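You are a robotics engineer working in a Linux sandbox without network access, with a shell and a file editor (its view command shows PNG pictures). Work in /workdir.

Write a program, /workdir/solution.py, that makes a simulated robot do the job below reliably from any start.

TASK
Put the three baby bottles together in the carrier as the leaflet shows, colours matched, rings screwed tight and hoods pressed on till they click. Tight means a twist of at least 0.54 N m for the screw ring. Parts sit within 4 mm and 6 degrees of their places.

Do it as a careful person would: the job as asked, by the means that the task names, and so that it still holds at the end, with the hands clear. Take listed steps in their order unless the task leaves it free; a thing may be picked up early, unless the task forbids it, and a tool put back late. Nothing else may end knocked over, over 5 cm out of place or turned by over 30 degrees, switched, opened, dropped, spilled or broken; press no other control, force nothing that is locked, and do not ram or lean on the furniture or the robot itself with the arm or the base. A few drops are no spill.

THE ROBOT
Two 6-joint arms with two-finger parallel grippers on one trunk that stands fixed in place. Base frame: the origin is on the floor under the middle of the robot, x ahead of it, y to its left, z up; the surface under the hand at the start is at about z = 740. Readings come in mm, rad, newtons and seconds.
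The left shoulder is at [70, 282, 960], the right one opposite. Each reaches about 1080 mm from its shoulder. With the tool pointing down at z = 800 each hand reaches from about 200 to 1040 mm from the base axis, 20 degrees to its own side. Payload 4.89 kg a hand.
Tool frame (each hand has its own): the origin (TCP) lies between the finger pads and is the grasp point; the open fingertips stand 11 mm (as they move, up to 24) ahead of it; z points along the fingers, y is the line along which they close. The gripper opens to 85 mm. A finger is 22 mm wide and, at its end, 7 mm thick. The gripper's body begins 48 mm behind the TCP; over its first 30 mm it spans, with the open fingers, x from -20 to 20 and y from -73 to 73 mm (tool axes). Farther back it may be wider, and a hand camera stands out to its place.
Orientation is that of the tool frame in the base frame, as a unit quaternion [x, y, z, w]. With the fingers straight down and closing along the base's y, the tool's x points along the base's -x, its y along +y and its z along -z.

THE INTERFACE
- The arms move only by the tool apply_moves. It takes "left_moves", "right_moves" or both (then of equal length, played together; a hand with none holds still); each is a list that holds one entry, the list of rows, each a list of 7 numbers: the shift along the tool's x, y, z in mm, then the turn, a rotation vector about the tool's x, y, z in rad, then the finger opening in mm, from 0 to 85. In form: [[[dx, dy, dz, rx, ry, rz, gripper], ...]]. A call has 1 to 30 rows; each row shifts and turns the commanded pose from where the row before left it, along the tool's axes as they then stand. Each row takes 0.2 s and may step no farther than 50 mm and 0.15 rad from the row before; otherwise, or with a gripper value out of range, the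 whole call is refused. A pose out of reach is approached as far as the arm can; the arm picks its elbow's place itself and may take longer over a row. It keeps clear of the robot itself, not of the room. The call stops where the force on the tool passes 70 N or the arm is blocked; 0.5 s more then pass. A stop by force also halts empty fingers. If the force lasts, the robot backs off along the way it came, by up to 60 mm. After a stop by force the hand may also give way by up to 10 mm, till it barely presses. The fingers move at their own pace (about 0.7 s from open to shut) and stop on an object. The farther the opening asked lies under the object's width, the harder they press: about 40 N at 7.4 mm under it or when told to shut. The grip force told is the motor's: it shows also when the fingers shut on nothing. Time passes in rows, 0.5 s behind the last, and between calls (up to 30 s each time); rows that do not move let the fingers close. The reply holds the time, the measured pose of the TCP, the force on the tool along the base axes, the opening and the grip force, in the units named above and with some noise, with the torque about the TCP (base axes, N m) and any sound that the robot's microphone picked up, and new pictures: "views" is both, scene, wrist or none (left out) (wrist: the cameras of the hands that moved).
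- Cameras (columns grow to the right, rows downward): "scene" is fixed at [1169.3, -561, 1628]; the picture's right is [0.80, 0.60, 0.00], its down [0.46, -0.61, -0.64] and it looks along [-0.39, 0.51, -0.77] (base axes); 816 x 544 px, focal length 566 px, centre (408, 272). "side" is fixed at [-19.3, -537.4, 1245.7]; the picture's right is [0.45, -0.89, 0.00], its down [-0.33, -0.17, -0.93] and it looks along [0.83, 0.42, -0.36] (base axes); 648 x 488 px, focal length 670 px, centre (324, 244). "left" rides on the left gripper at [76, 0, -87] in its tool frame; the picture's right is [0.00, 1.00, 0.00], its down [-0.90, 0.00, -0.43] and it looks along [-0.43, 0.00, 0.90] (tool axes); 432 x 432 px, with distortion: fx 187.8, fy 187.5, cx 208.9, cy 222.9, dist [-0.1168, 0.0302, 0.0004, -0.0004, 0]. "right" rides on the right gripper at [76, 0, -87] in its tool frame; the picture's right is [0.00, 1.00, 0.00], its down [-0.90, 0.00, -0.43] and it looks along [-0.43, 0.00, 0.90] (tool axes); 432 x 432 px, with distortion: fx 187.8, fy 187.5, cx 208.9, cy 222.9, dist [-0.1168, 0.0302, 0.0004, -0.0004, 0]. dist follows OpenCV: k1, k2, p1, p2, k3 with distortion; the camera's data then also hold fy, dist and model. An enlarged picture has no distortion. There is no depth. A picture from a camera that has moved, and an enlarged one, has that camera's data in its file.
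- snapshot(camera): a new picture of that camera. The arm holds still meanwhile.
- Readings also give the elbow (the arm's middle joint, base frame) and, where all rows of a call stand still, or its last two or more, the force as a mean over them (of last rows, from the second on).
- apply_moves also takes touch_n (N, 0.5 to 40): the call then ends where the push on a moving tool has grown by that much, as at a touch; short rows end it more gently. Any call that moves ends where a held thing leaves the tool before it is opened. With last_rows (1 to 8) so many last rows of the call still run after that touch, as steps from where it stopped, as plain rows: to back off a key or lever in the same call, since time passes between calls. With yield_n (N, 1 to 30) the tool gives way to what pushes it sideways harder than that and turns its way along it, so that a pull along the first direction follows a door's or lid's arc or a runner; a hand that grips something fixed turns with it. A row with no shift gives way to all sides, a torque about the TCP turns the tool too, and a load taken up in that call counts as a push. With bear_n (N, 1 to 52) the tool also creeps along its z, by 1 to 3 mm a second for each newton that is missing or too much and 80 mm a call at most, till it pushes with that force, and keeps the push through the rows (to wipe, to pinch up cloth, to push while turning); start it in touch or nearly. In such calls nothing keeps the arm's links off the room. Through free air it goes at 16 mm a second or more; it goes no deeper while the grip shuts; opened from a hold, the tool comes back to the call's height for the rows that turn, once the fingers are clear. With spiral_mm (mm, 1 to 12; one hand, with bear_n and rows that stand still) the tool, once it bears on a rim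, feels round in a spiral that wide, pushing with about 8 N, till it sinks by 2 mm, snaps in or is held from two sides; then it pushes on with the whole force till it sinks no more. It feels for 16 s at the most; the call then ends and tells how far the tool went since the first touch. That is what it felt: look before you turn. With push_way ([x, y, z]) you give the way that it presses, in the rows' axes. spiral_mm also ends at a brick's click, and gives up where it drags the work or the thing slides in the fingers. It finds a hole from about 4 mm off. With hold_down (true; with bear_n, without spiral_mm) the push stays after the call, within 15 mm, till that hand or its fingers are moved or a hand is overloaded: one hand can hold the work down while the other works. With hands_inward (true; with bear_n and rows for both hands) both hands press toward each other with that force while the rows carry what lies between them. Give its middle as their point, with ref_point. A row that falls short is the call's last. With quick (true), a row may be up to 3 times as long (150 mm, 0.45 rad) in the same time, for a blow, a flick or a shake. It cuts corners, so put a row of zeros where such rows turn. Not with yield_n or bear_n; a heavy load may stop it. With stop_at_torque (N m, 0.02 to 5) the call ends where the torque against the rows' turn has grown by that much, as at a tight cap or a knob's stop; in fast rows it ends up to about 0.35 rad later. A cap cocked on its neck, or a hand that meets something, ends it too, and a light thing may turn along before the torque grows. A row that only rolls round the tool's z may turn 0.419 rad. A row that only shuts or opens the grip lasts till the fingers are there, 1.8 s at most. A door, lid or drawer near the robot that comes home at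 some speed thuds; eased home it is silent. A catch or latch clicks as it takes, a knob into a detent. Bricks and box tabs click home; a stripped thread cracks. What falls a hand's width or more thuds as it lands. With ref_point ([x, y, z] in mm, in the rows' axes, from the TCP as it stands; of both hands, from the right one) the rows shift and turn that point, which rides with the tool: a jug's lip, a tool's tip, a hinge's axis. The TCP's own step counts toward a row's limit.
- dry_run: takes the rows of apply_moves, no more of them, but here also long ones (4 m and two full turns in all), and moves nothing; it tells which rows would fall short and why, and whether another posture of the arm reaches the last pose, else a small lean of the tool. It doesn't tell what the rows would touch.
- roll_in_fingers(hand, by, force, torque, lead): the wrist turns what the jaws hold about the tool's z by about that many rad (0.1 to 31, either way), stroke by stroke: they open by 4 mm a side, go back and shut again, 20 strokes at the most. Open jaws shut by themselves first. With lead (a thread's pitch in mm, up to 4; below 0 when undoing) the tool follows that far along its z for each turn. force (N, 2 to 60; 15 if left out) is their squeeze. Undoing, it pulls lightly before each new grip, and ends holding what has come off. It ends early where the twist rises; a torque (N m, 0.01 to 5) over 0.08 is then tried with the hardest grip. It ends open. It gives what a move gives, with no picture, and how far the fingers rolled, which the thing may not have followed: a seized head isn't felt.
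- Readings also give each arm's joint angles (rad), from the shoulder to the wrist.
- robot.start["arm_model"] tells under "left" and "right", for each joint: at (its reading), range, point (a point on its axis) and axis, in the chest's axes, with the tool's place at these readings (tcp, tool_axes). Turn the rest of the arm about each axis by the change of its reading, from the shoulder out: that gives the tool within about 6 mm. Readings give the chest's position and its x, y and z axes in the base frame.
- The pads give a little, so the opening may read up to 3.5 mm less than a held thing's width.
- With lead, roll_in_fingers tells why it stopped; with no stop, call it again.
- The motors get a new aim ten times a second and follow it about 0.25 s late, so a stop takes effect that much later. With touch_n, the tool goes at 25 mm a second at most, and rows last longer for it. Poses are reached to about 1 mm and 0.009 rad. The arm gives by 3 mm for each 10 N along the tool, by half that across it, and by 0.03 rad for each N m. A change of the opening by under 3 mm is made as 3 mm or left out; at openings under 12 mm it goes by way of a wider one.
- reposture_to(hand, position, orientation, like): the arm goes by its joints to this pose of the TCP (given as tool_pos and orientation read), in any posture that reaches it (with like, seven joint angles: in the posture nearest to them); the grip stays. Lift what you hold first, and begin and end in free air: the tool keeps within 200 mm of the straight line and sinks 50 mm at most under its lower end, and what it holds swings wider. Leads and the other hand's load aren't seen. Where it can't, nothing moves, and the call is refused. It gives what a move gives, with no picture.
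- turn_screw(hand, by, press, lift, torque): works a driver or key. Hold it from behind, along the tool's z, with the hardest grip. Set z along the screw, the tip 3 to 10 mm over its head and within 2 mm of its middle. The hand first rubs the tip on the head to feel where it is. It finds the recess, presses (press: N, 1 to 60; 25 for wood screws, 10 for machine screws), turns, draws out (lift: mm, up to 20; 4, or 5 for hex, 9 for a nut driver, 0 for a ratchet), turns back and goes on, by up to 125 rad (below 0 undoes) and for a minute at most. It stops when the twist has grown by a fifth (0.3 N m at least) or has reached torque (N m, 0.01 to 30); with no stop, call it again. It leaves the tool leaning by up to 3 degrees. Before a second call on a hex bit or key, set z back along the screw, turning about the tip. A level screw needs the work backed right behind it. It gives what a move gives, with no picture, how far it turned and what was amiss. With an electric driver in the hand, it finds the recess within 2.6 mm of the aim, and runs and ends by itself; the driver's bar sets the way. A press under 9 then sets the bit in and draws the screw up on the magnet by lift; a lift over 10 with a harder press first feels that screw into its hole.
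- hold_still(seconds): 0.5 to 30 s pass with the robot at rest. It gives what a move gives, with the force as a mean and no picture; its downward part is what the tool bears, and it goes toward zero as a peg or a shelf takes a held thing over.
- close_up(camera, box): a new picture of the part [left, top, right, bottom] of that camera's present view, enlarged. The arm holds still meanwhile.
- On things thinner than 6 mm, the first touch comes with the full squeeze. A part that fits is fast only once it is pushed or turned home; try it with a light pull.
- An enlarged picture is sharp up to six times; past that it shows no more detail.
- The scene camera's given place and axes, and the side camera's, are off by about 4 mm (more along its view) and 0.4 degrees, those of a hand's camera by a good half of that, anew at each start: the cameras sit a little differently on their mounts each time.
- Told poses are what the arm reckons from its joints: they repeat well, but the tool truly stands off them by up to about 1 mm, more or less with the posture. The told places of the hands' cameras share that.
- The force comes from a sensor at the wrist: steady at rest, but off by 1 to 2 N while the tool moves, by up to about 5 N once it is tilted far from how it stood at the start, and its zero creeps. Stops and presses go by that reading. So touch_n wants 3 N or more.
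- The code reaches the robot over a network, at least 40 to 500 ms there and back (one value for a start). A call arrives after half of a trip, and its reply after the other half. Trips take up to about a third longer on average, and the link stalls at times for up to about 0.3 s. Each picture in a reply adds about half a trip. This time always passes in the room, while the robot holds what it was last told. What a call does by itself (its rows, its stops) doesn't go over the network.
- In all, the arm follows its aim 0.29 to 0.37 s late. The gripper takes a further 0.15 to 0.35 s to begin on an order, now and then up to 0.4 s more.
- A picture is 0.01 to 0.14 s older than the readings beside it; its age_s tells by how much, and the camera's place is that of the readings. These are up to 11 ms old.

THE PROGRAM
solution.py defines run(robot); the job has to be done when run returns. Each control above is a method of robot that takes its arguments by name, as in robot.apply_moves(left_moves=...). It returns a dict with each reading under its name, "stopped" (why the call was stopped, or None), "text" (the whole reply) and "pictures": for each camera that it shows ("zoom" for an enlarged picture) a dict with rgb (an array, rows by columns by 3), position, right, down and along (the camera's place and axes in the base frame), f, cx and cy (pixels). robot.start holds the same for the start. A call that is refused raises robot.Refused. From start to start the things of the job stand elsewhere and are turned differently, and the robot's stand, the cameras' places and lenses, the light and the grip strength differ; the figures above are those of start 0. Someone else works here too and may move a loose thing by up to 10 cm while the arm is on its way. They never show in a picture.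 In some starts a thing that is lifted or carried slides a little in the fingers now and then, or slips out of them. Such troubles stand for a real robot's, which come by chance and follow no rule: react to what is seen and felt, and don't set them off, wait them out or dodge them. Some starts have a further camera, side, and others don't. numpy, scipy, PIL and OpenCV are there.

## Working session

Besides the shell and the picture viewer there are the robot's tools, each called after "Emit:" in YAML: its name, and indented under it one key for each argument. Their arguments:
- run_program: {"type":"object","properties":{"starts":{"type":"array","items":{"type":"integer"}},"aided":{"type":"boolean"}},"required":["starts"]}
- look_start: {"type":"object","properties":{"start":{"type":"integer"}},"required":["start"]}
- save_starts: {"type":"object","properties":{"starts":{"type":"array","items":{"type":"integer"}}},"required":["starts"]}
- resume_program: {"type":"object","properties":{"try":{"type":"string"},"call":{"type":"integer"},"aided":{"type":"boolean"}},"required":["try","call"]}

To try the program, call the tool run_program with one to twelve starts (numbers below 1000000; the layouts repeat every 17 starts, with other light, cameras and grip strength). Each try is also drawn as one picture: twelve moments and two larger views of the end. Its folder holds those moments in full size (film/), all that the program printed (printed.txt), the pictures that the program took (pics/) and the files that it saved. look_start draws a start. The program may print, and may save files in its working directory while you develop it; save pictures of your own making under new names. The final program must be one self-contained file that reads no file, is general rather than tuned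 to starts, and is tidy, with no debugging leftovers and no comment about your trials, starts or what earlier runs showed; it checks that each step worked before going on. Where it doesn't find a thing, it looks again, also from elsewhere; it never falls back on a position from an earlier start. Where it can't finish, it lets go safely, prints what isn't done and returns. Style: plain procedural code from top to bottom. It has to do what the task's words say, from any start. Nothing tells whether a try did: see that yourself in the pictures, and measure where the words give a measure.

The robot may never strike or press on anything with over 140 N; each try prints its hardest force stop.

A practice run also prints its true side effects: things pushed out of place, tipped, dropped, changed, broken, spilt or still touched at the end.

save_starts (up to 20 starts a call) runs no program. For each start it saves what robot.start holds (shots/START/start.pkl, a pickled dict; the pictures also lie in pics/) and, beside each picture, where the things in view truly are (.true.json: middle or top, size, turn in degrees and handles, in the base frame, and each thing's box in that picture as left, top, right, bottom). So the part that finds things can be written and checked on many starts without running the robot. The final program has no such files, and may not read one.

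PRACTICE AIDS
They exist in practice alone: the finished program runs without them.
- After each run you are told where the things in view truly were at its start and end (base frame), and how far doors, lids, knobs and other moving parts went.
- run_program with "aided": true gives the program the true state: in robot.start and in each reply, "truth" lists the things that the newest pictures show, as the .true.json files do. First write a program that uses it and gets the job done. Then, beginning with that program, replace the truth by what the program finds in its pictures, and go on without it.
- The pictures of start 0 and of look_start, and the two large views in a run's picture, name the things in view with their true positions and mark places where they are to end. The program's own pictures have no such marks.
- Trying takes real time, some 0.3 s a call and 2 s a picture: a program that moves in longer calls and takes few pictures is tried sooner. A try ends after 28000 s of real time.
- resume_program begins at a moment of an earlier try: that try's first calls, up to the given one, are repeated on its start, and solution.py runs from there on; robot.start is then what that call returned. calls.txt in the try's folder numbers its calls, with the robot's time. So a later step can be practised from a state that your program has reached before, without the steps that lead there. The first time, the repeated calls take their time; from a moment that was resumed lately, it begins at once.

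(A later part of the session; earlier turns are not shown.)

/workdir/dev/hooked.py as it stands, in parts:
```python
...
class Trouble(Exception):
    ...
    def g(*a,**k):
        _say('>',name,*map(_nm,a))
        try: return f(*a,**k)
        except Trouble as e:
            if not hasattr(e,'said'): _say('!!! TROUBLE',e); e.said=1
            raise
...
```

Emit:
run_program:
  starts: [1,2,3,5]
  aided: true

```text
start 1: the program ran to its end; ended at 1467 s after 891 calls; force stops 0; side effects: none; picture: runs/016_start1/film.png
truly, at the start (base frame, mm): bottle carrier middle [830.0, -72.0, 757.0], turned -105.0 degrees; vented bottle middle [820.0, 219.0, 790.0], turned -90.0 degrees; vent tube middle [970.0, 302.0, 795.0], turned -63.0 degrees; latex teat middle [702.0, 281.0, 759.0], turned -97.0 degrees; vented bottle middle [842.0, 133.0, 790.0], turned -101.0 degrees; vent tube middle [1000.0, 244.0, 795.0], turned -63.0 degrees; latex teat middle [740.0, 203.0, 759.0], turned -82.0 degrees; vented bottle middle [833.0, 327.0, 790.0], turned -96.0 degrees; vent tube middle [1029.0, 186.0, 795.0], turned -63.0 degrees; latex teat middle [671.0, 23.0, 759.0], turned -122.0 degrees; screw ring middle [723.0, -453.0, 750.0], turned -112.0 degrees; bottle hood middle [838.0, -370.0, 763.0], turned -95.0 degrees; screw ring middle [714.0, -266.0, 750.0], turned -102.0 degrees; bottle hood middle [841.0, -485.0, 763.0], turned -81.0 degrees; screw ring middle [743.0, -355.0, 750.0], turned -104.0 degrees; bottle hood middle [906.0, -263.0, 763.0], turned -110.0 degrees
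truly, at the end (base frame, mm): bottle carrier middle [811.0, -86.0, 757.0], turned -93.0 degrees; vented bottle middle [817.0, 3.0, 796.0], turned -125.0 degrees; vent tube middle [806.0, -177.0, 815.0], turned -85.0 degrees; latex teat middle [806.0, -177.0, 868.0], turned -137.0 degrees; vented bottle middle [812.0, -87.0, 796.0], turned -140.0 degrees; vent tube middle [811.0, -87.0, 815.0], turned -80.0 degrees; latex teat middle [817.0, 2.0, 868.0], turned -149.0 degrees; vented bottle middle [806.0, -177.0, 796.0], turned -142.0 degrees; vent tube middle [818.0, 3.0, 815.0], turned -82.0 degrees; latex teat middle [811.0, -87.0, 868.0], turned -147.0 degrees; screw ring middle [817.0, 3.0, 845.0], turned 85.0 degrees; bottle hood middle [838.0, -370.0, 763.0], turned -95.0 degrees; screw ring middle [812.0, -87.0, 845.0], turned 75.0 degrees; bottle hood middle [841.0, -485.0, 763.0], turned -81.0 degrees; screw ring middle [806.0, -177.0, 845.0], turned 83.0 degrees; bottle hood middle [906.0, -263.0, 763.0], turned -110.0 degrees
Trying again: the blue ring does not come tight.
Trying again: the blue ring does not come tight.
GAVE UP tight blue the blue ring does not come tight
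Trying again: the yellow ring does not come tight.
Trying again: the yellow ring does not come tight.
GAVE UP tight yellow the yellow ring does not come tight
Trying again: the pink ring does not come tight.
Trying again: the pink ring does not come tight.
GAVE UP tight pink the pink ring does not come tight

start 2: the program ran to its end; ended at 1615 s after 917 calls; force stops 0; side effects: none; picture: runs/016_start2/film.png
truly, at the start (base frame, mm): bottle carrier middle [904.0, -76.0, 757.0], turned -102.0 degrees; vented bottle middle [825.0, 212.0, 790.0], turned -77.0 degrees; vent tube middle [956.0, 299.0, 795.0], turned -82.0 degrees; latex teat middle [663.0, 290.0, 759.0], turned -102.0 degrees; vented bottle middle [757.0, 38.0, 790.0], turned -74.0 degrees; vent tube middle [964.0, 235.0, 795.0], turned -82.0 degrees; latex teat middle [671.0, 166.0, 759.0], turned -73.0 degrees; vented bottle middle [807.0, 316.0, 790.0], turned -71.0 degrees; vent tube middle [973.0, 170.0, 795.0], turned -82.0 degrees; latex teat middle [788.0, 119.0, 759.0], turned -92.0 degrees; screw ring middle [769.0, -459.0, 750.0], turned -114.0 degrees; bottle hood middle [957.0, -390.0, 763.0], turned -98.0 degrees; screw ring middle [701.0, -238.0, 750.0], turned -69.0 degrees; bottle hood middle [876.0, -366.0, 763.0], turned -67.0 degrees; screw ring middle [777.0, -343.0, 750.0], turned -87.0 degrees; bottle hood middle [786.0, -152.0, 763.0], turned -117.0 degrees
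truly, at the end (base frame, mm): bottle carrier middle [824.0, -130.0, 757.0], turned -101.0 degrees; vented bottle middle [843.0, -43.0, 796.0], turned -111.0 degrees; vent tube middle [807.0, -219.0, 815.0], turned -90.0 degrees; latex teat middle [843.0, -43.0, 868.0], turned -139.0 degrees; vented bottle middle [825.0, -131.0, 796.0], turned -95.0 degrees; vent tube middle [825.0, -130.0, 815.0], turned -80.0 degrees; latex teat middle [826.0, -131.0, 868.0], turned -100.0 degrees; vented bottle middle [807.0, -219.0, 796.0], turned -117.0 degrees; vent tube middle [843.0, -43.0, 815.0], turned -74.0 degrees; latex teat middle [807.0, -218.0, 868.0], turned -128.0 degrees; screw ring middle [843.0, -43.0, 845.0], turned 82.0 degrees; bottle hood middle [957.0, -390.0, 763.0], turned -98.0 degrees; screw ring middle [825.0, -131.0, 845.0], turned 101.0 degrees; bottle hood middle [876.0, -366.0, 763.0], turned -67.0 degrees; screw ring middle [807.0, -219.0, 845.0], turned 92.0 degrees; bottle hood middle [680.0, -325.0, 763.0], turned -126.0 degrees
Trying again: the blue ring does not come tight.
Trying again: the blue ring does not come tight.
GAVE UP tight blue the blue ring does not come tight
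Trying again: the yellow ring does not come tight.
Trying again: the yellow ring does not come tight.
GAVE UP tight yellow the yellow ring does not come tight
Trying again: the pink ring does not come tight.
Trying again: the pink ring does not come tight.
GAVE UP tight pink the pink ring does not come tight

start 3: the program ran to its end; ended at 1687 s after 900 calls; force stops 0; side effects: none; picture: runs/016_start3/film.png
truly, at the start (base frame, mm): bottle carrier middle [848.0, -85.0, 757.0], turned -102.0 degrees; vented bottle middle [844.0, 231.0, 790.0], turned -72.0 degrees; vent tube middle [967.0, 280.0, 795.0], turned -95.0 degrees; latex teat middle [697.0, 288.0, 759.0], turned -82.0 degrees; vented bottle middle [801.0, 124.0, 790.0], turned -118.0 degrees; vent tube middle [962.0, 215.0, 795.0], turned -95.0 degrees; latex teat middle [719.0, 208.0, 759.0], turned -81.0 degrees; vented bottle middle [851.0, 320.0, 790.0], turned -73.0 degrees; vent tube middle [957.0, 150.0, 795.0], turned -95.0 degrees; latex teat middle [709.0, 111.0, 759.0], turned -76.0 degrees; screw ring middle [694.0, -375.0, 750.0], turned -63.0 degrees; bottle hood middle [851.0, -355.0, 763.0], turned -105.0 degrees; screw ring middle [733.0, -227.0, 750.0], turned -88.0 degrees; bottle hood middle [888.0, -486.0, 763.0], turned -76.0 degrees; screw ring middle [756.0, -299.0, 750.0], turned -97.0 degrees; bottle hood middle [882.0, -275.0, 763.0], turned -98.0 degrees
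truly, at the end (base frame, mm): bottle carrier middle [828.0, -76.0, 757.0], turned -83.0 degrees; vented bottle middle [816.0, 13.0, 796.0], turned -105.0 degrees; vent tube middle [841.0, -166.0, 815.0], turned -101.0 degrees; latex teat middle [826.0, -77.0, 868.0], turned -120.0 degrees; vented bottle middle [827.0, -77.0, 796.0], turned -141.0 degrees; vent tube middle [816.0, 12.0, 815.0], turned -68.0 degrees; latex teat middle [841.0, -166.0, 868.0], turned -123.0 degrees; vented bottle middle [841.0, -166.0, 796.0], turned -118.0 degrees; vent tube middle [826.0, -78.0, 815.0], turned -169.0 degrees; latex teat middle [817.0, 12.0, 868.0], turned -96.0 degrees; screw ring middle [816.0, 13.0, 845.0], turned 129.0 degrees; bottle hood middle [851.0, -355.0, 763.0], turned -105.0 degrees; screw ring middle [827.0, -77.0, 845.0], turned 128.0 degrees; bottle hood middle [888.0, -486.0, 763.0], turned -76.0 degrees; screw ring middle [841.0, -166.0, 845.0], turned 79.0 degrees; bottle hood middle [882.0, -275.0, 763.0], turned -98.0 degrees
Trying again: the blue ring does not come tight.
Trying again: the blue ring does not come tight.
GAVE UP tight blue the blue ring does not come tight
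Trying again: the yellow ring does not come tight.
Trying again: the yellow ring does not come tight.
GAVE UP tight yellow the yellow ring does not come tight
Trying again: the pink ring does not come tight.
Trying again: the pink ring does not come tight.
GAVE UP tight pink the pink ring does not come tight

start 5: the program ran to its end; ended at 1707 s after 898 calls; force stops 0; side effects: none; picture: runs/016_start5/film.png
truly, at the start (base frame, mm): bottle carrier middle [831.0, -87.0, 757.0], turned -102.0 degrees; vented bottle middle [861.0, 238.0, 790.0], turned -85.0 degrees; vent tube middle [985.0, 237.0, 795.0], turned -79.0 degrees; latex teat middle [677.0, 317.0, 759.0], turned -77.0 degrees; vented bottle middle [808.0, 149.0, 790.0], turned -96.0 degrees; vent tube middle [998.0, 174.0, 795.0], turned -79.0 degrees; latex teat middle [688.0, 240.0, 759.0], turned -77.0 degrees; vented bottle middle [846.0, 325.0, 790.0], turned -83.0 degrees; vent tube middle [1011.0, 110.0, 795.0], turned -79.0 degrees; latex teat middle [720.0, 100.0, 759.0], turned -58.0 degrees; screw ring middle [809.0, -442.0, 750.0], turned -81.0 degrees; bottle hood middle [820.0, -360.0, 763.0], turned -104.0 degrees; screw ring middle [678.0, -259.0, 750.0], turned -100.0 degrees; bottle hood middle [902.0, -424.0, 763.0], turned -78.0 degrees; screw ring middle [806.0, -281.0, 750.0], turned -87.0 degrees; bottle hood middle [877.0, -287.0, 763.0], turned -87.0 degrees
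truly, at the end (base frame, mm): bottle carrier middle [812.0, -79.0, 757.0], turned -90.0 degrees; vented bottle middle [814.0, 10.0, 796.0], turned -118.0 degrees; vent tube middle [813.0, -170.0, 815.0], turned -98.0 degrees; latex teat middle [813.0, -170.0, 868.0], turned -133.0 degrees; vented bottle middle [813.0, -80.0, 796.0], turned -137.0 degrees; vent tube middle [813.0, -79.0, 815.0], turned -93.0 degrees; latex teat middle [813.0, -79.0, 868.0], turned -123.0 degrees; vented bottle middle [813.0, -170.0, 796.0], turned -142.0 degrees; vent tube middle [814.0, 10.0, 815.0], turned -78.0 degrees; latex teat middle [814.0, 10.0, 868.0], turned -77.0 degrees; screw ring middle [814.0, 10.0, 845.0], turned 83.0 degrees; bottle hood middle [820.0, -360.0, 763.0], turned -104.0 degrees; screw ring middle [813.0, -80.0, 845.0], turned 72.0 degrees; bottle hood middle [902.0, -424.0, 763.0], turned -78.0 degrees; screw ring middle [813.0, -170.0, 845.0], turned 126.0 degrees; bottle hood middle [877.0, -287.0, 763.0], turned -87.0 degrees
Trying again: the blue ring does not come tight.
Trying again: the blue ring does not come tight.
GAVE UP tight blue the blue ring does not come tight
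Trying again: the yellow ring does not come tight.
Trying again: the yellow ring does not come tight.
GAVE UP tight yellow the yellow ring does not come tight
Trying again: the pink ring does not come tight.
Trying again: the pink ring does not come tight.
GAVE UP tight pink the pink ring does not come tight
```

```bash
cd /workdir; awk '/> tighten/{c++} c==1' runs/016_start1/log.txt | cut -c1-250 | head -44; grep -c crack runs/016_start*/log.txt; awk '/> fit_part right ring/{c++} c==1' runs/016_start1/log.txt | cut -c1-250 | tail -9
```

```text
[323 444] > tighten blue
[323 444] > close_on left blue-bottle  2.7 58
[324 449]    l 20  [ 798.4 -174.9  920.1] F [0.8 2.4 0.1] Tz -0.4 gap 68.0 0.2 
[325 449]     fit close_on blue-bottle sup 0.94 [ 806.3 -174.7  746. ] d [ 1.2 -0.4  0.   0.   0.   0. ] err [ 0.3 -0.7  0. ] tilt 0
[326 450]    l 3  [ 799.6 -174.7  908.8] F [1.4 1.8 0.4] Tz -0.32 gap 68.0 0.1 
[327 455]    l 21 {'touch_n': 5.0} [ 799.6 -174.5  805.3] F [1.3 2.  0.6] Tz -0.35 gap 68.0 0.1 
[328 455]     fit close_on blue-bottle sup 0.94 [ 808.4 -174.5  746. ] d [2.1 0.2 0.  0.  0.  0. ] err [ 2.4 -0.5  0. ] tilt 0
[329 457]    l 3  [ 799.5 -174.6  805.3] F [1.5 1.6 0.9] Tz -0.33 gap 50.7 39.4 
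[330 460]    r 12  [ 810.3 -273.7  965.4] F [-0.1 -0.4  0.4] Tz 0.0 gap 61.9 0.0 
[330 460] > close_on right blue-ring  50.7 0
[331 462]    r 6  [ 806.  -174.4  921.2] F [ 0.  -0.4  0.2] Tz 0.0 gap 61.9 0.1 
[332 462]     fit close_on blue-ring sup 0.95 [ 806.5 -174.6  840.2] d [0.1 0.1 0.  0.  0.  0. ] err [ 0.5 -0.6 -0.3] tilt 0
[333 464]    r 3  [ 807.3 -174.7  911.2] F [-0.4 -0.1  0.5] Tz 0.01 gap 61.9 0.0 
[334 466]    r 10 {'touch_n': 5.0} [ 807.1 -174.7  864.2] F [-0.1  0.1  0.2] Tz 0.02 gap 61.9 0.0 
[335 466]     fit close_on blue-ring sup 0.92 [ 806.3 -174.9  840.2] d [-0.2 -0.3  0.   0.   0.   0. ] err [ 0.3 -0.9 -0.3] tilt 0
[336 469]    r 3  [ 806.2 -174.4  864.6] F [-0.3  0.8  0.3] Tz 0.03 gap 48.8 41.0 
[337 477]    r 30 {'stop_at_torque': 0.2} [ 806.2 -174.4  864. ] F [-0.5 -0.3  0.3] Tz 0.05 gap 48.8 41.3 
[338 478]    r 2  [ 806.2 -174.4  864. ] F [-0.4  0.1  0.2] Tz 0.06 gap 48.8 41.3 
[339 480]    r 3  [ 807.3 -174.7  864.9] F [0.  0.  0.1] Tz 0.01 gap 57.6 0.0 
[340 485]    r 19  [ 806.7 -174.9  864.7] F [ 0.3 -0.2  0.1] Tz 0.01 gap 57.6 0.1 
[341 487]    r 3  [ 806.5 -174.7  864.9] F [-0.9  0.8  0.7] Tz 0.01 gap 48.8 41.5 
[342 494]    r 30 {'stop_at_torque': 0.2} [ 806.  -174.3  863.9] F [0.4 2.6 0.4] Tz 0.06 gap 48.8 41.6 
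[343 495]    r 2  [ 805.9 -174.5  864.1] F [0.5 3.8 0.6] Tz 0.0 gap 48.8 41.8 
[344 496]    r 3  [ 806.  -175.   865.1] F [-0.4  0.3  0. ] Tz 0.01 gap 58.7 0.1 
[345 501]    r 19  [ 805.8 -174.8  863.8] F [0.1 0.  0.1] Tz 0.01 gap 58.7 0.1 
[346 503]    r 3  [ 805.8 -174.8  864. ] F [ 0.  -0.1  0.6] Tz 0.02 gap 48.1 42.1 
[347 510]    r 30 {'stop_at_torque': 0.2} [ 805.6 -174.5  863.2] F [-0.5  2.2  0. ] Tz 0.02 gap 48.1 42.1 
[348 511]    r 2  [ 805.4 -174.7  863.3] F [-0.5  2.9  0.1] Tz 0.01 gap 48.1 41.8 
[349 512]    r 3  [ 805.9 -175.   864.1] F [0.  0.3 0.5] Tz 0.0 gap 58.0 0.0 
[350 517]    r 19  [ 806.4 -175.3  863.7] F [-0.3  0.1  0.2] Tz 0.01 gap 58.0 0.0 
[351 519]    r 3  [ 806.1 -175.   864. ] F [-1.   1.5  1. ] Tz 0.01 gap 47.7 40.4 
[352 525]    r 30 {'stop_at_torque': 0.2} [ 806.1 -174.3  862.7] F [-1.7  1.8  0.8] Tz 0.06 gap 47.7 40.0 
[353 526]    r 2  [ 806.2 -174.3  862.7] F [-1.5  2.7  0.3] Tz -0.01 gap 47.7 39.7 
[354 528]    r 3  [ 806.6 -175.   863. ] F [-0.4  0.3 -0.3] Tz 0.02 gap 58.3 0.1 
[355 533]    r 19  [ 806.3 -175.1  863.3] F [-0.1  0.   0.2] Tz 0.0 gap 58.3 0.1 
[356 535]    r 3  [ 806.2 -174.9  863.5] F [-1.1  1.2  1.4] Tz -0.01 gap 48.5 40.5 
[357 541]    r 30 {'stop_at_torque': 0.2} [ 805.9 -174.4  862.5] F [-0.9  0.5  0.1] Tz 0.05 gap 48.5 41.0 
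[358 542]    r 2  [ 805.9 -174.4  862.5] F [-0.2  0.7  0.3] Tz 0.05 gap 48.5 40.8 
[359 544]    r 3  [ 806.  -174.3  863.7] F [-0.3  0.   0.2] Tz 0.0 gap 58.3 0.0 
[360 549]    r 19  [ 805.9 -174.5  862. ] F [0.2 0.4 0.1] Tz 0.0 gap 58.3 0.1 
[361 551]    r 3  [ 805.9 -174.5  862.2] F [0.  0.6 0.4] Tz 0.01 gap 48.8 41.7 
[362 554]    r 30 {'stop_at_torque': 0.2} [ 806.1 -174.3  861.8] F [0.1 0.  0. ] Tz -0.23 gap 48.8 42.0 stopped in row 14 (right hand): the torque grew by the amount asked; the commanded pose is now the measured one
[363 555]    r 2  [ 806.1 -174.3  861.8] F [-0.2  0.5  0. ] Tz -0.26 gap 48.8 41.4 
[364 557]    r 3  [ 806.1 -174.3  861.8] F [ 0.4 -0.3  0.1] Tz 0.01 gap 57.6 0.1 
runs/016_start1/log.txt:0
runs/016_start2/log.txt:0
runs/016_start3/log.txt:0
runs/016_start5/log.txt:0
[274 362]     fit refit_bottle pink-bottle sup 1.00 [815.2   6.3 746. ] d [0.  0.3 0.  0.  0.  0. ] err [ 0.2 -0.7  0. ] tilt 0
[275 364]    r 3  [814.3   5.6 922.6] F [-0.1  0.3  0.2] Tz -0.01 gap 48.1 41.0 
[276 365]    r 3  [813.5   6.  923.2] F [0.  0.1 0.2] Tz 0.0 gap 48.1 40.8 
[277 368]    r 9 {'touch_n': 5.0} [813.7   6.5 878.2] F [0.4 0.6 0.5] Tz 0.0 gap 48.1 40.5 
[278 370]    r 11 {'touch_n': 5.0} [813.9   6.5 867.9] F [-0.1 -0.2  1.1] Tz 0.0 gap 48.1 41.4 stopped in row 11 (right hand): the force on the tool changed by as much as was asked; the commanded pose now lies on the row's line, as far along as the t
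[279 373]    r 11 {'bear_n': 8} [815.2   8.2 867. ] F [ 0.8 -0.6  7.8] Tz 0.03 gap 48.1 40.6 
[280 376]    r 3  [815.    8.2 867.2] F [-0.1 -0.2  0.2] Tz -0.01 gap 61.9 0.0 
[281 377]    r 5  [814.9   8.1 925.7] F [-0.2 -0.2 -1. ] Tz 0.0 gap 61.9 0.2 
[282 377]     fit fit_part pink-ring sup 0.89 [816.9   6.7 840. ] d [1.7 0.5 0.  0.  0.  0. ] err [-0.1 -0.3 -0.5] tilt 0
```

```bash
cd /workdir; for s in 1 3; do awk '/> tighten/{c++} c==1||c==2' runs/016_start$s/log.txt | grep -A1 stop_at | grep -o "\] F .*" | awk '{for(i=1;i<=NF;i++) if($i=="Tz") printf "%s ", $(i+1)}'; echo; done; grep -ho "heard[^|]*" runs/016_start*/log.txt | sort | uniq -c; cat > dev/stat.py <<'E'
import re,sys,glob,numpy as np
from collections import defaultdict
S=defaultdict(list)
np.set_printoptions(precision=2,suppress=True,linewidth=200)
for f in sys.argv[1:]:
    for l in open(f):
        m=re.search(r'fit (\w+) \w+-(\w+) sup ([\d.]+) .* d \[(.*?)\] (?:err \[(.*?)\])?',l)
        if m: S[m[2],m[1]].append([float(m[3]),np.linalg.norm(np.array(m[4].split(),float)[:3])]+([*map(float,m[5].split())] if m[5] else [0,0,0]))
for k,v in sorted(S.items()):
    v=np.array(v); g=v[v[:,0]>.5]
    if k[1]!='take_stock' and len(g): print(f'{k[0]:8}{k[1]:20}',len(v),'sup',np.percentile(v[:,0],[0,5,50]),'d',np.percentile(g[:,1],[50,100]),'err',np.median(g[:,2:],0),np.percentile(np.hypot(g[:,2],g[:,3]),[90,100]))
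E
python3 dev/stat.py runs/016_start*/log.txt; awk '/> fit_part left (vent|teat)/{c++} c==1||c==4' runs/016_start1/log.txt | cut -c1-170; grep "> " runs/016_start2/log.txt | grep -v close_on | head -24 | tr '\n' ';'
```

```text
0.05 0.06 0.06 0.0 0.02 0.01 0.06 -0.01 0.05 0.05 -0.23 -0.26 -0.31 -0.32 -0.37 -0.36 -0.43 -0.42 -0.3 -0.28 -0.34 -0.48 -0.26 -0.22 -0.23 -0.31 -0.31 -0.27 -0.27 -0.23 -0.21 -0.17 -0.3 -0.24 -0.17 -0.1 
0.03 0.02 0.04 0.04 0.07 0.07 0.08 0.07 0.04 0.04 -0.19 -0.2 -0.3 -0.3 -0.35 -0.36 -0.4 -0.35 -0.46 -0.46 -0.25 -0.47 -0.29 -0.18 -0.16 -0.15 -0.13 -0.11 -0.18 -0.22 -0.18 -0.11 -0.22 -0.22 -0.14 -0.09 
bottle  check_load           12 sup [0.88 0.91 1.  ] d [0.36 0.45] err [ 0.05 -0.6   0.05] [1.45 1.5 ]
bottle  close_on             96 sup [0.78 0.88 0.98] d [1.17 4.34] err [ 0.2 -0.5  0. ] [2.44 2.97]
bottle  fit_part             12 sup [0.88 0.88 0.96] d [0.58 1.56] err [ 0.  -0.3  0. ] [1.22 1.34]
bottle  pick_up              12 sup [0.96 0.96 1.  ] d [0.62 1.36] err [ 0.1 -0.7  0. ] [1.25 1.6 ]
bottle  refit_bottle         36 sup [0.79 0.84 0.98] d [0.42 1.53] err [ 0.1  -0.35  0.  ] [1.19 1.49]
carrier detect_carrier       8 sup [0.96 0.96 0.98] d [5.02 8.32] err [ 0.3 -1.3  0. ] [1.97 1.98]
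carrier draw_carrier_near    4 sup [0.91 0.91 0.94] d [0.2 0.3] err [-0.1  -0.65  0.  ] [0.98 1.08]
carrier refit_carrier        16 sup [0.63 0.63 0.71] d [0.97 3.1 ] err [-0.35 -0.7   0.  ] [1.31 1.94]
hood    check_load           2 sup [0.54 0.55 0.62] d [4.83 9.27] err [ 1.8   0.4  -4.25] [3.99 4.27]
hood    close_on             2 sup [0.88 0.89 0.94] d [0.47 0.58] err [-0.35 -0.05  0.  ] [0.48 0.51]
hood    pick_up              1 sup [0.67 0.67 0.67] d [1.32 1.32] err [ 0.  -1.3  0. ] [1.3 1.3]
ring    check_load           12 sup [0.85 0.89 1.  ] d [0.21 0.54] err [ 0.25 -0.2  -0.05] [1.18 1.22]
ring    close_on             96 sup [0.62 0.76 0.92] d [0.36 2.64] err [ 0.  -0.7  1. ] [1.51 2.02]
ring    fit_part             12 sup [0.82 0.84 0.92] d [0.91 1.77] err [ 0.15 -0.3  -0.45] [1.2  1.39]
ring    pick_up              12 sup [0.97 0.98 1.  ] d [0.5 1.1] err [ 0.2 -0.4 -0.5] [1.13 1.17]
teat    check_load           13 sup [0.67 0.7  0.8 ] d [0.32 6.7 ] err [ 0.  -0.1  0. ] [1.51 6.11]
teat    close_on             24 sup [0.9  0.9  0.98] d [0.47 1.  ] err [-0.25 -0.55  0.5 ] [1.42 1.61]
teat    fit_part             12 sup [0.98 0.99 1.  ] d [0.6  1.03] err [-0.3 -0.6  0.5] [1.43 1.77]
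teat    pick_up              12 sup [0.77 0.77 0.82] d [0.66 1.2 ] err [-0.15 -0.8  -0.5 ] [1.41 1.53]
vent    check_load           14 sup [0.64 0.71 0.92] d [0.36 3.85] err [ 0.3 -0.5  0. ] [1.18 1.24]
vent    close_on             24 sup [0.78 0.92 1.  ] d [0.54 3.02] err [ 0.1  -0.35  0.  ] [1.42 1.71]
vent    fit_part             12 sup [0.96 0.97 1.  ] d [0.68 1.44] err [ 0.1  -0.55  0.  ] [1.1  1.35]
vent    pick_up              12 sup [0.73 0.85 0.98] d [0.8 1.2] err [ 0.25 -0.25  0.  ] [1.67 1.94]
[147 160] > fit_part left vent blue
[147 160] > close_on left green-vent  -31.4 20
[148 164]    l 13  [966.3 304.7 902.8] F [-0.3  0.2  0.2] Tz -0.07 gap 46.0 0.0 
[150 164]     fit close_on green-vent sup 1.00 [970.1 301.5 751. ] d [0.3 0.1 0.  0.  0.  0. ] err [ 0.1 -0.5  0. ] tilt 0
[151 166]    l 3  [965.1 304.8 892. ] F [0.7 1.4 1. ] Tz -0.12 gap 46.0 0.0 
[152 169]    l 10 {'touch_n': 5.0} [965.6 304.1 847.4] F [0.6 0.4 1.2] Tz -0.08 gap 46.0 0.0 
[153 169]     fit close_on green-vent sup 0.97 [970.4 301.2 751. ] d [ 0.3 -0.3  0.   0.   0.   0. ] err [ 0.4 -0.8  0. ] tilt 0
[154 171]    l 3  [965.6 304.1 847.4] F [0.4 0.3 1. ] Tz -0.07 gap 34.4 41.3 
[155 171]     fit pick_up green-vent sup 1.00 [970.1 300.6 751. ] d [ 0.  -0.9  0.   0.   0.   0. ] err [ 0.1 -0.4  0. ] tilt 0
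[156 178]    l 30  [ 803.9 -163.3  952.3] F [0.7 1.6 0.3] Tz -0.14 gap 34.4 41.3 
[157 179]    l 3  [ 801.3 -171.2  952.7] F [0.1 1.5 0.2] Tz -0.1 gap 34.4 40.8 
[158 179]     fit check_load green-vent sup 0.94 [ 805.5 -174.6  856.3] d [-0.2  0.3  0.   0.   0.   0. ] err [ 0.3 -0.7  0.3] tilt 0
[159 179]     fit refit_bottle blue-bottle sup 0.85 [ 805.2 -174.3  746. ] d [ 0.2 -0.   0.   0.   0.   0. ] err [ 0.2 -0.3  0. ] tilt 0
[160 181]    l 3  [ 801.4 -170.4  950.5] F [0.  0.7 1.2] Tz -0.06 gap 34.4 40.5 
[161 182]    l 3  [ 801.5 -170.4  950.5] F [0.  1.1 0.9] Tz -0.07 gap 34.4 40.8 
[162 186]    l 15 {'touch_n': 5.0} [ 802.  -170.5  878.4] F [0.3 0.7 0.2] Tz -0.07 gap 34.4 41.5 
[163 189]    l 9 {'touch_n': 5.0} [ 801.9 -170.4  868.9] F [0.8 0.8 2.2] Tz -0.07 gap 34.4 41.3 stopped in row 9 (left hand): the force on the tool changed by as much as 
[164 191]    l 3  [ 801.9 -170.4  868.9] F [0.8 0.8 0.9] Tz -0.08 gap 46.0 0.2 
[165 192]    l 5  [ 801.7 -170.6  955.8] F [0.5 1.1 1. ] Tz -0.11 gap 46.0 0.0 
[166 192]     fit fit_part green-vent sup 1.00 [ 805.6 -174.4  771. ] d [ 0.3 -0.1  0.   0.   0.   0. ] err [ 0.6 -0.4  0. ] tilt 0
[203 257] > fit_part left teat blue
[203 257] > close_on left latex-teat  -12.3 20
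[204 261]    l 9  [696.6 280.7 825.2] F [-0.1  0.9  1.2] Tz -0.1 gap 43.1 0.0 
[206 261]     fit close_on latex-teat sup 1.00 [701.7 280.5 740. ] d [-0.1  0.2  0.   0.   0.   0. ] err [-0.3 -0.5  0.5] tilt 0
[207 263]    l 3  [696.7 282.  816.1] F [0.6 1.1 1.2] Tz -0.11 gap 43.1 0.1 
[208 266]    l 10 {'touch_n': 5.0} [696.5 282.  770.6] F [0.5 0.5 1. ] Tz -0.08 gap 43.1 0.0 
[209 266]     fit close_on latex-teat sup 0.95 [701.5 280.7 740. ] d [-0.2  0.2  0.   0.   0.   0. ] err [-0.5 -0.3  0.5] tilt 0
[210 268]    l 3  [696.5 282.2 769.6] F [0.5 0.7 1.9] Tz -0.08 gap 23.6 4.8 
[211 268]     fit pick_up latex-teat sup 0.87 [701.8 280.2 740. ] d [ 0.  -0.3  0.   0.   0.   0. ] err [-0.2 -0.8 -0.5] tilt 0
[212 275]    l 30  [ 798.6 -162.8  900.1] F [0.6 0.9 1.2] Tz -0.11 gap 23.6 4.3 
[213 276]    l 3  [ 800.9 -170.   900.6] F [0.1 1.4 0.4] Tz -0.09 gap 23.6 4.0 
[214 276]     fit check_load latex-teat sup 0.75 [ 804.9 -173.9  871. ] d [0.3 0.2 0.  0.  0.  0. ] err [-0.   0.1 -0.5] tilt 0
[215 276]     fit refit_bottle blue-bottle sup 0.88 [ 805.3 -174.1  746. ] d [0.  0.1 0.  0.  0.  0. ] err [ 0.3 -0.1  0. ] tilt 0
[216 278]    l 3  [ 800.8 -170.   896.8] F [0.3 1.1 1. ] Tz -0.08 gap 23.6 4.0 
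[217 279]    l 3  [ 801.6 -170.7  896.3] F [0.7 1.2 1.1] Tz -0.13 gap 23.6 4.6 
[218 280]    l 1 {'touch_n': 5.0} [ 801.3 -170.9  893.2] F [0.1 1.7 0.8] Tz -0.12 gap 23.6 4.6 
[219 283]    l 11 {'touch_n': 5.0} [ 801.5 -171.1  878. ] F [0.2 0.8 4. ] Tz -0.08 gap 26.8 20.6 
[220 285]    l 3  [ 801.5 -170.9  877.2] F [0.5 1.2 0.9] Tz -0.1 gap 44.1 0.1 
[221 287]    l 4  [ 801.6 -171.   932.3] F [ 0.2  0.5 -0.2] Tz -0.08 gap 44.1 0.1 
[222 287]     fit fit_part latex-teat sup 1.00 [ 805.6 -174.7  849. ] d [ 0.4 -0.6  0.   0.   0.   0. ] err [-0.4 -0.7  0.5] tilt 0
[1 0] > calibrate left;[32 25] > calibrate right;[74 54] > draw_carrier_near;[74 54] > find_carrier right;[78 58] > set_aside blue-hood [[ 903.   -76.3  740.     0.     0.    -1.8];[91 72] > put_down right [ 684. -324.  740.    0.    0.    0.];[110 109] > find_carrier right;[115 118] > fit_part left bottle blue;[134 149] > fit_part left bottle yellow;[153 176] > fit_part left bottle pink;[172 208] > fit_part left vent blue;[191 244] > fit_part left vent yellow;[209 278] > fit_part left vent pink;[228 313] > fit_part left teat blue;[246 343] > fit_part left teat yellow;[264 374] > fit_part left teat pink;[283 409] > fit_part right ring pink;[305 446] > fit_part right ring yellow;[327 482] > fit_part right ring blue;[349 520] > tighten blue;[412 678] > tighten blue;[475 782] > tighten blue;[538 884] > tighten yellow;[601 1038] > tighten yellow;
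```

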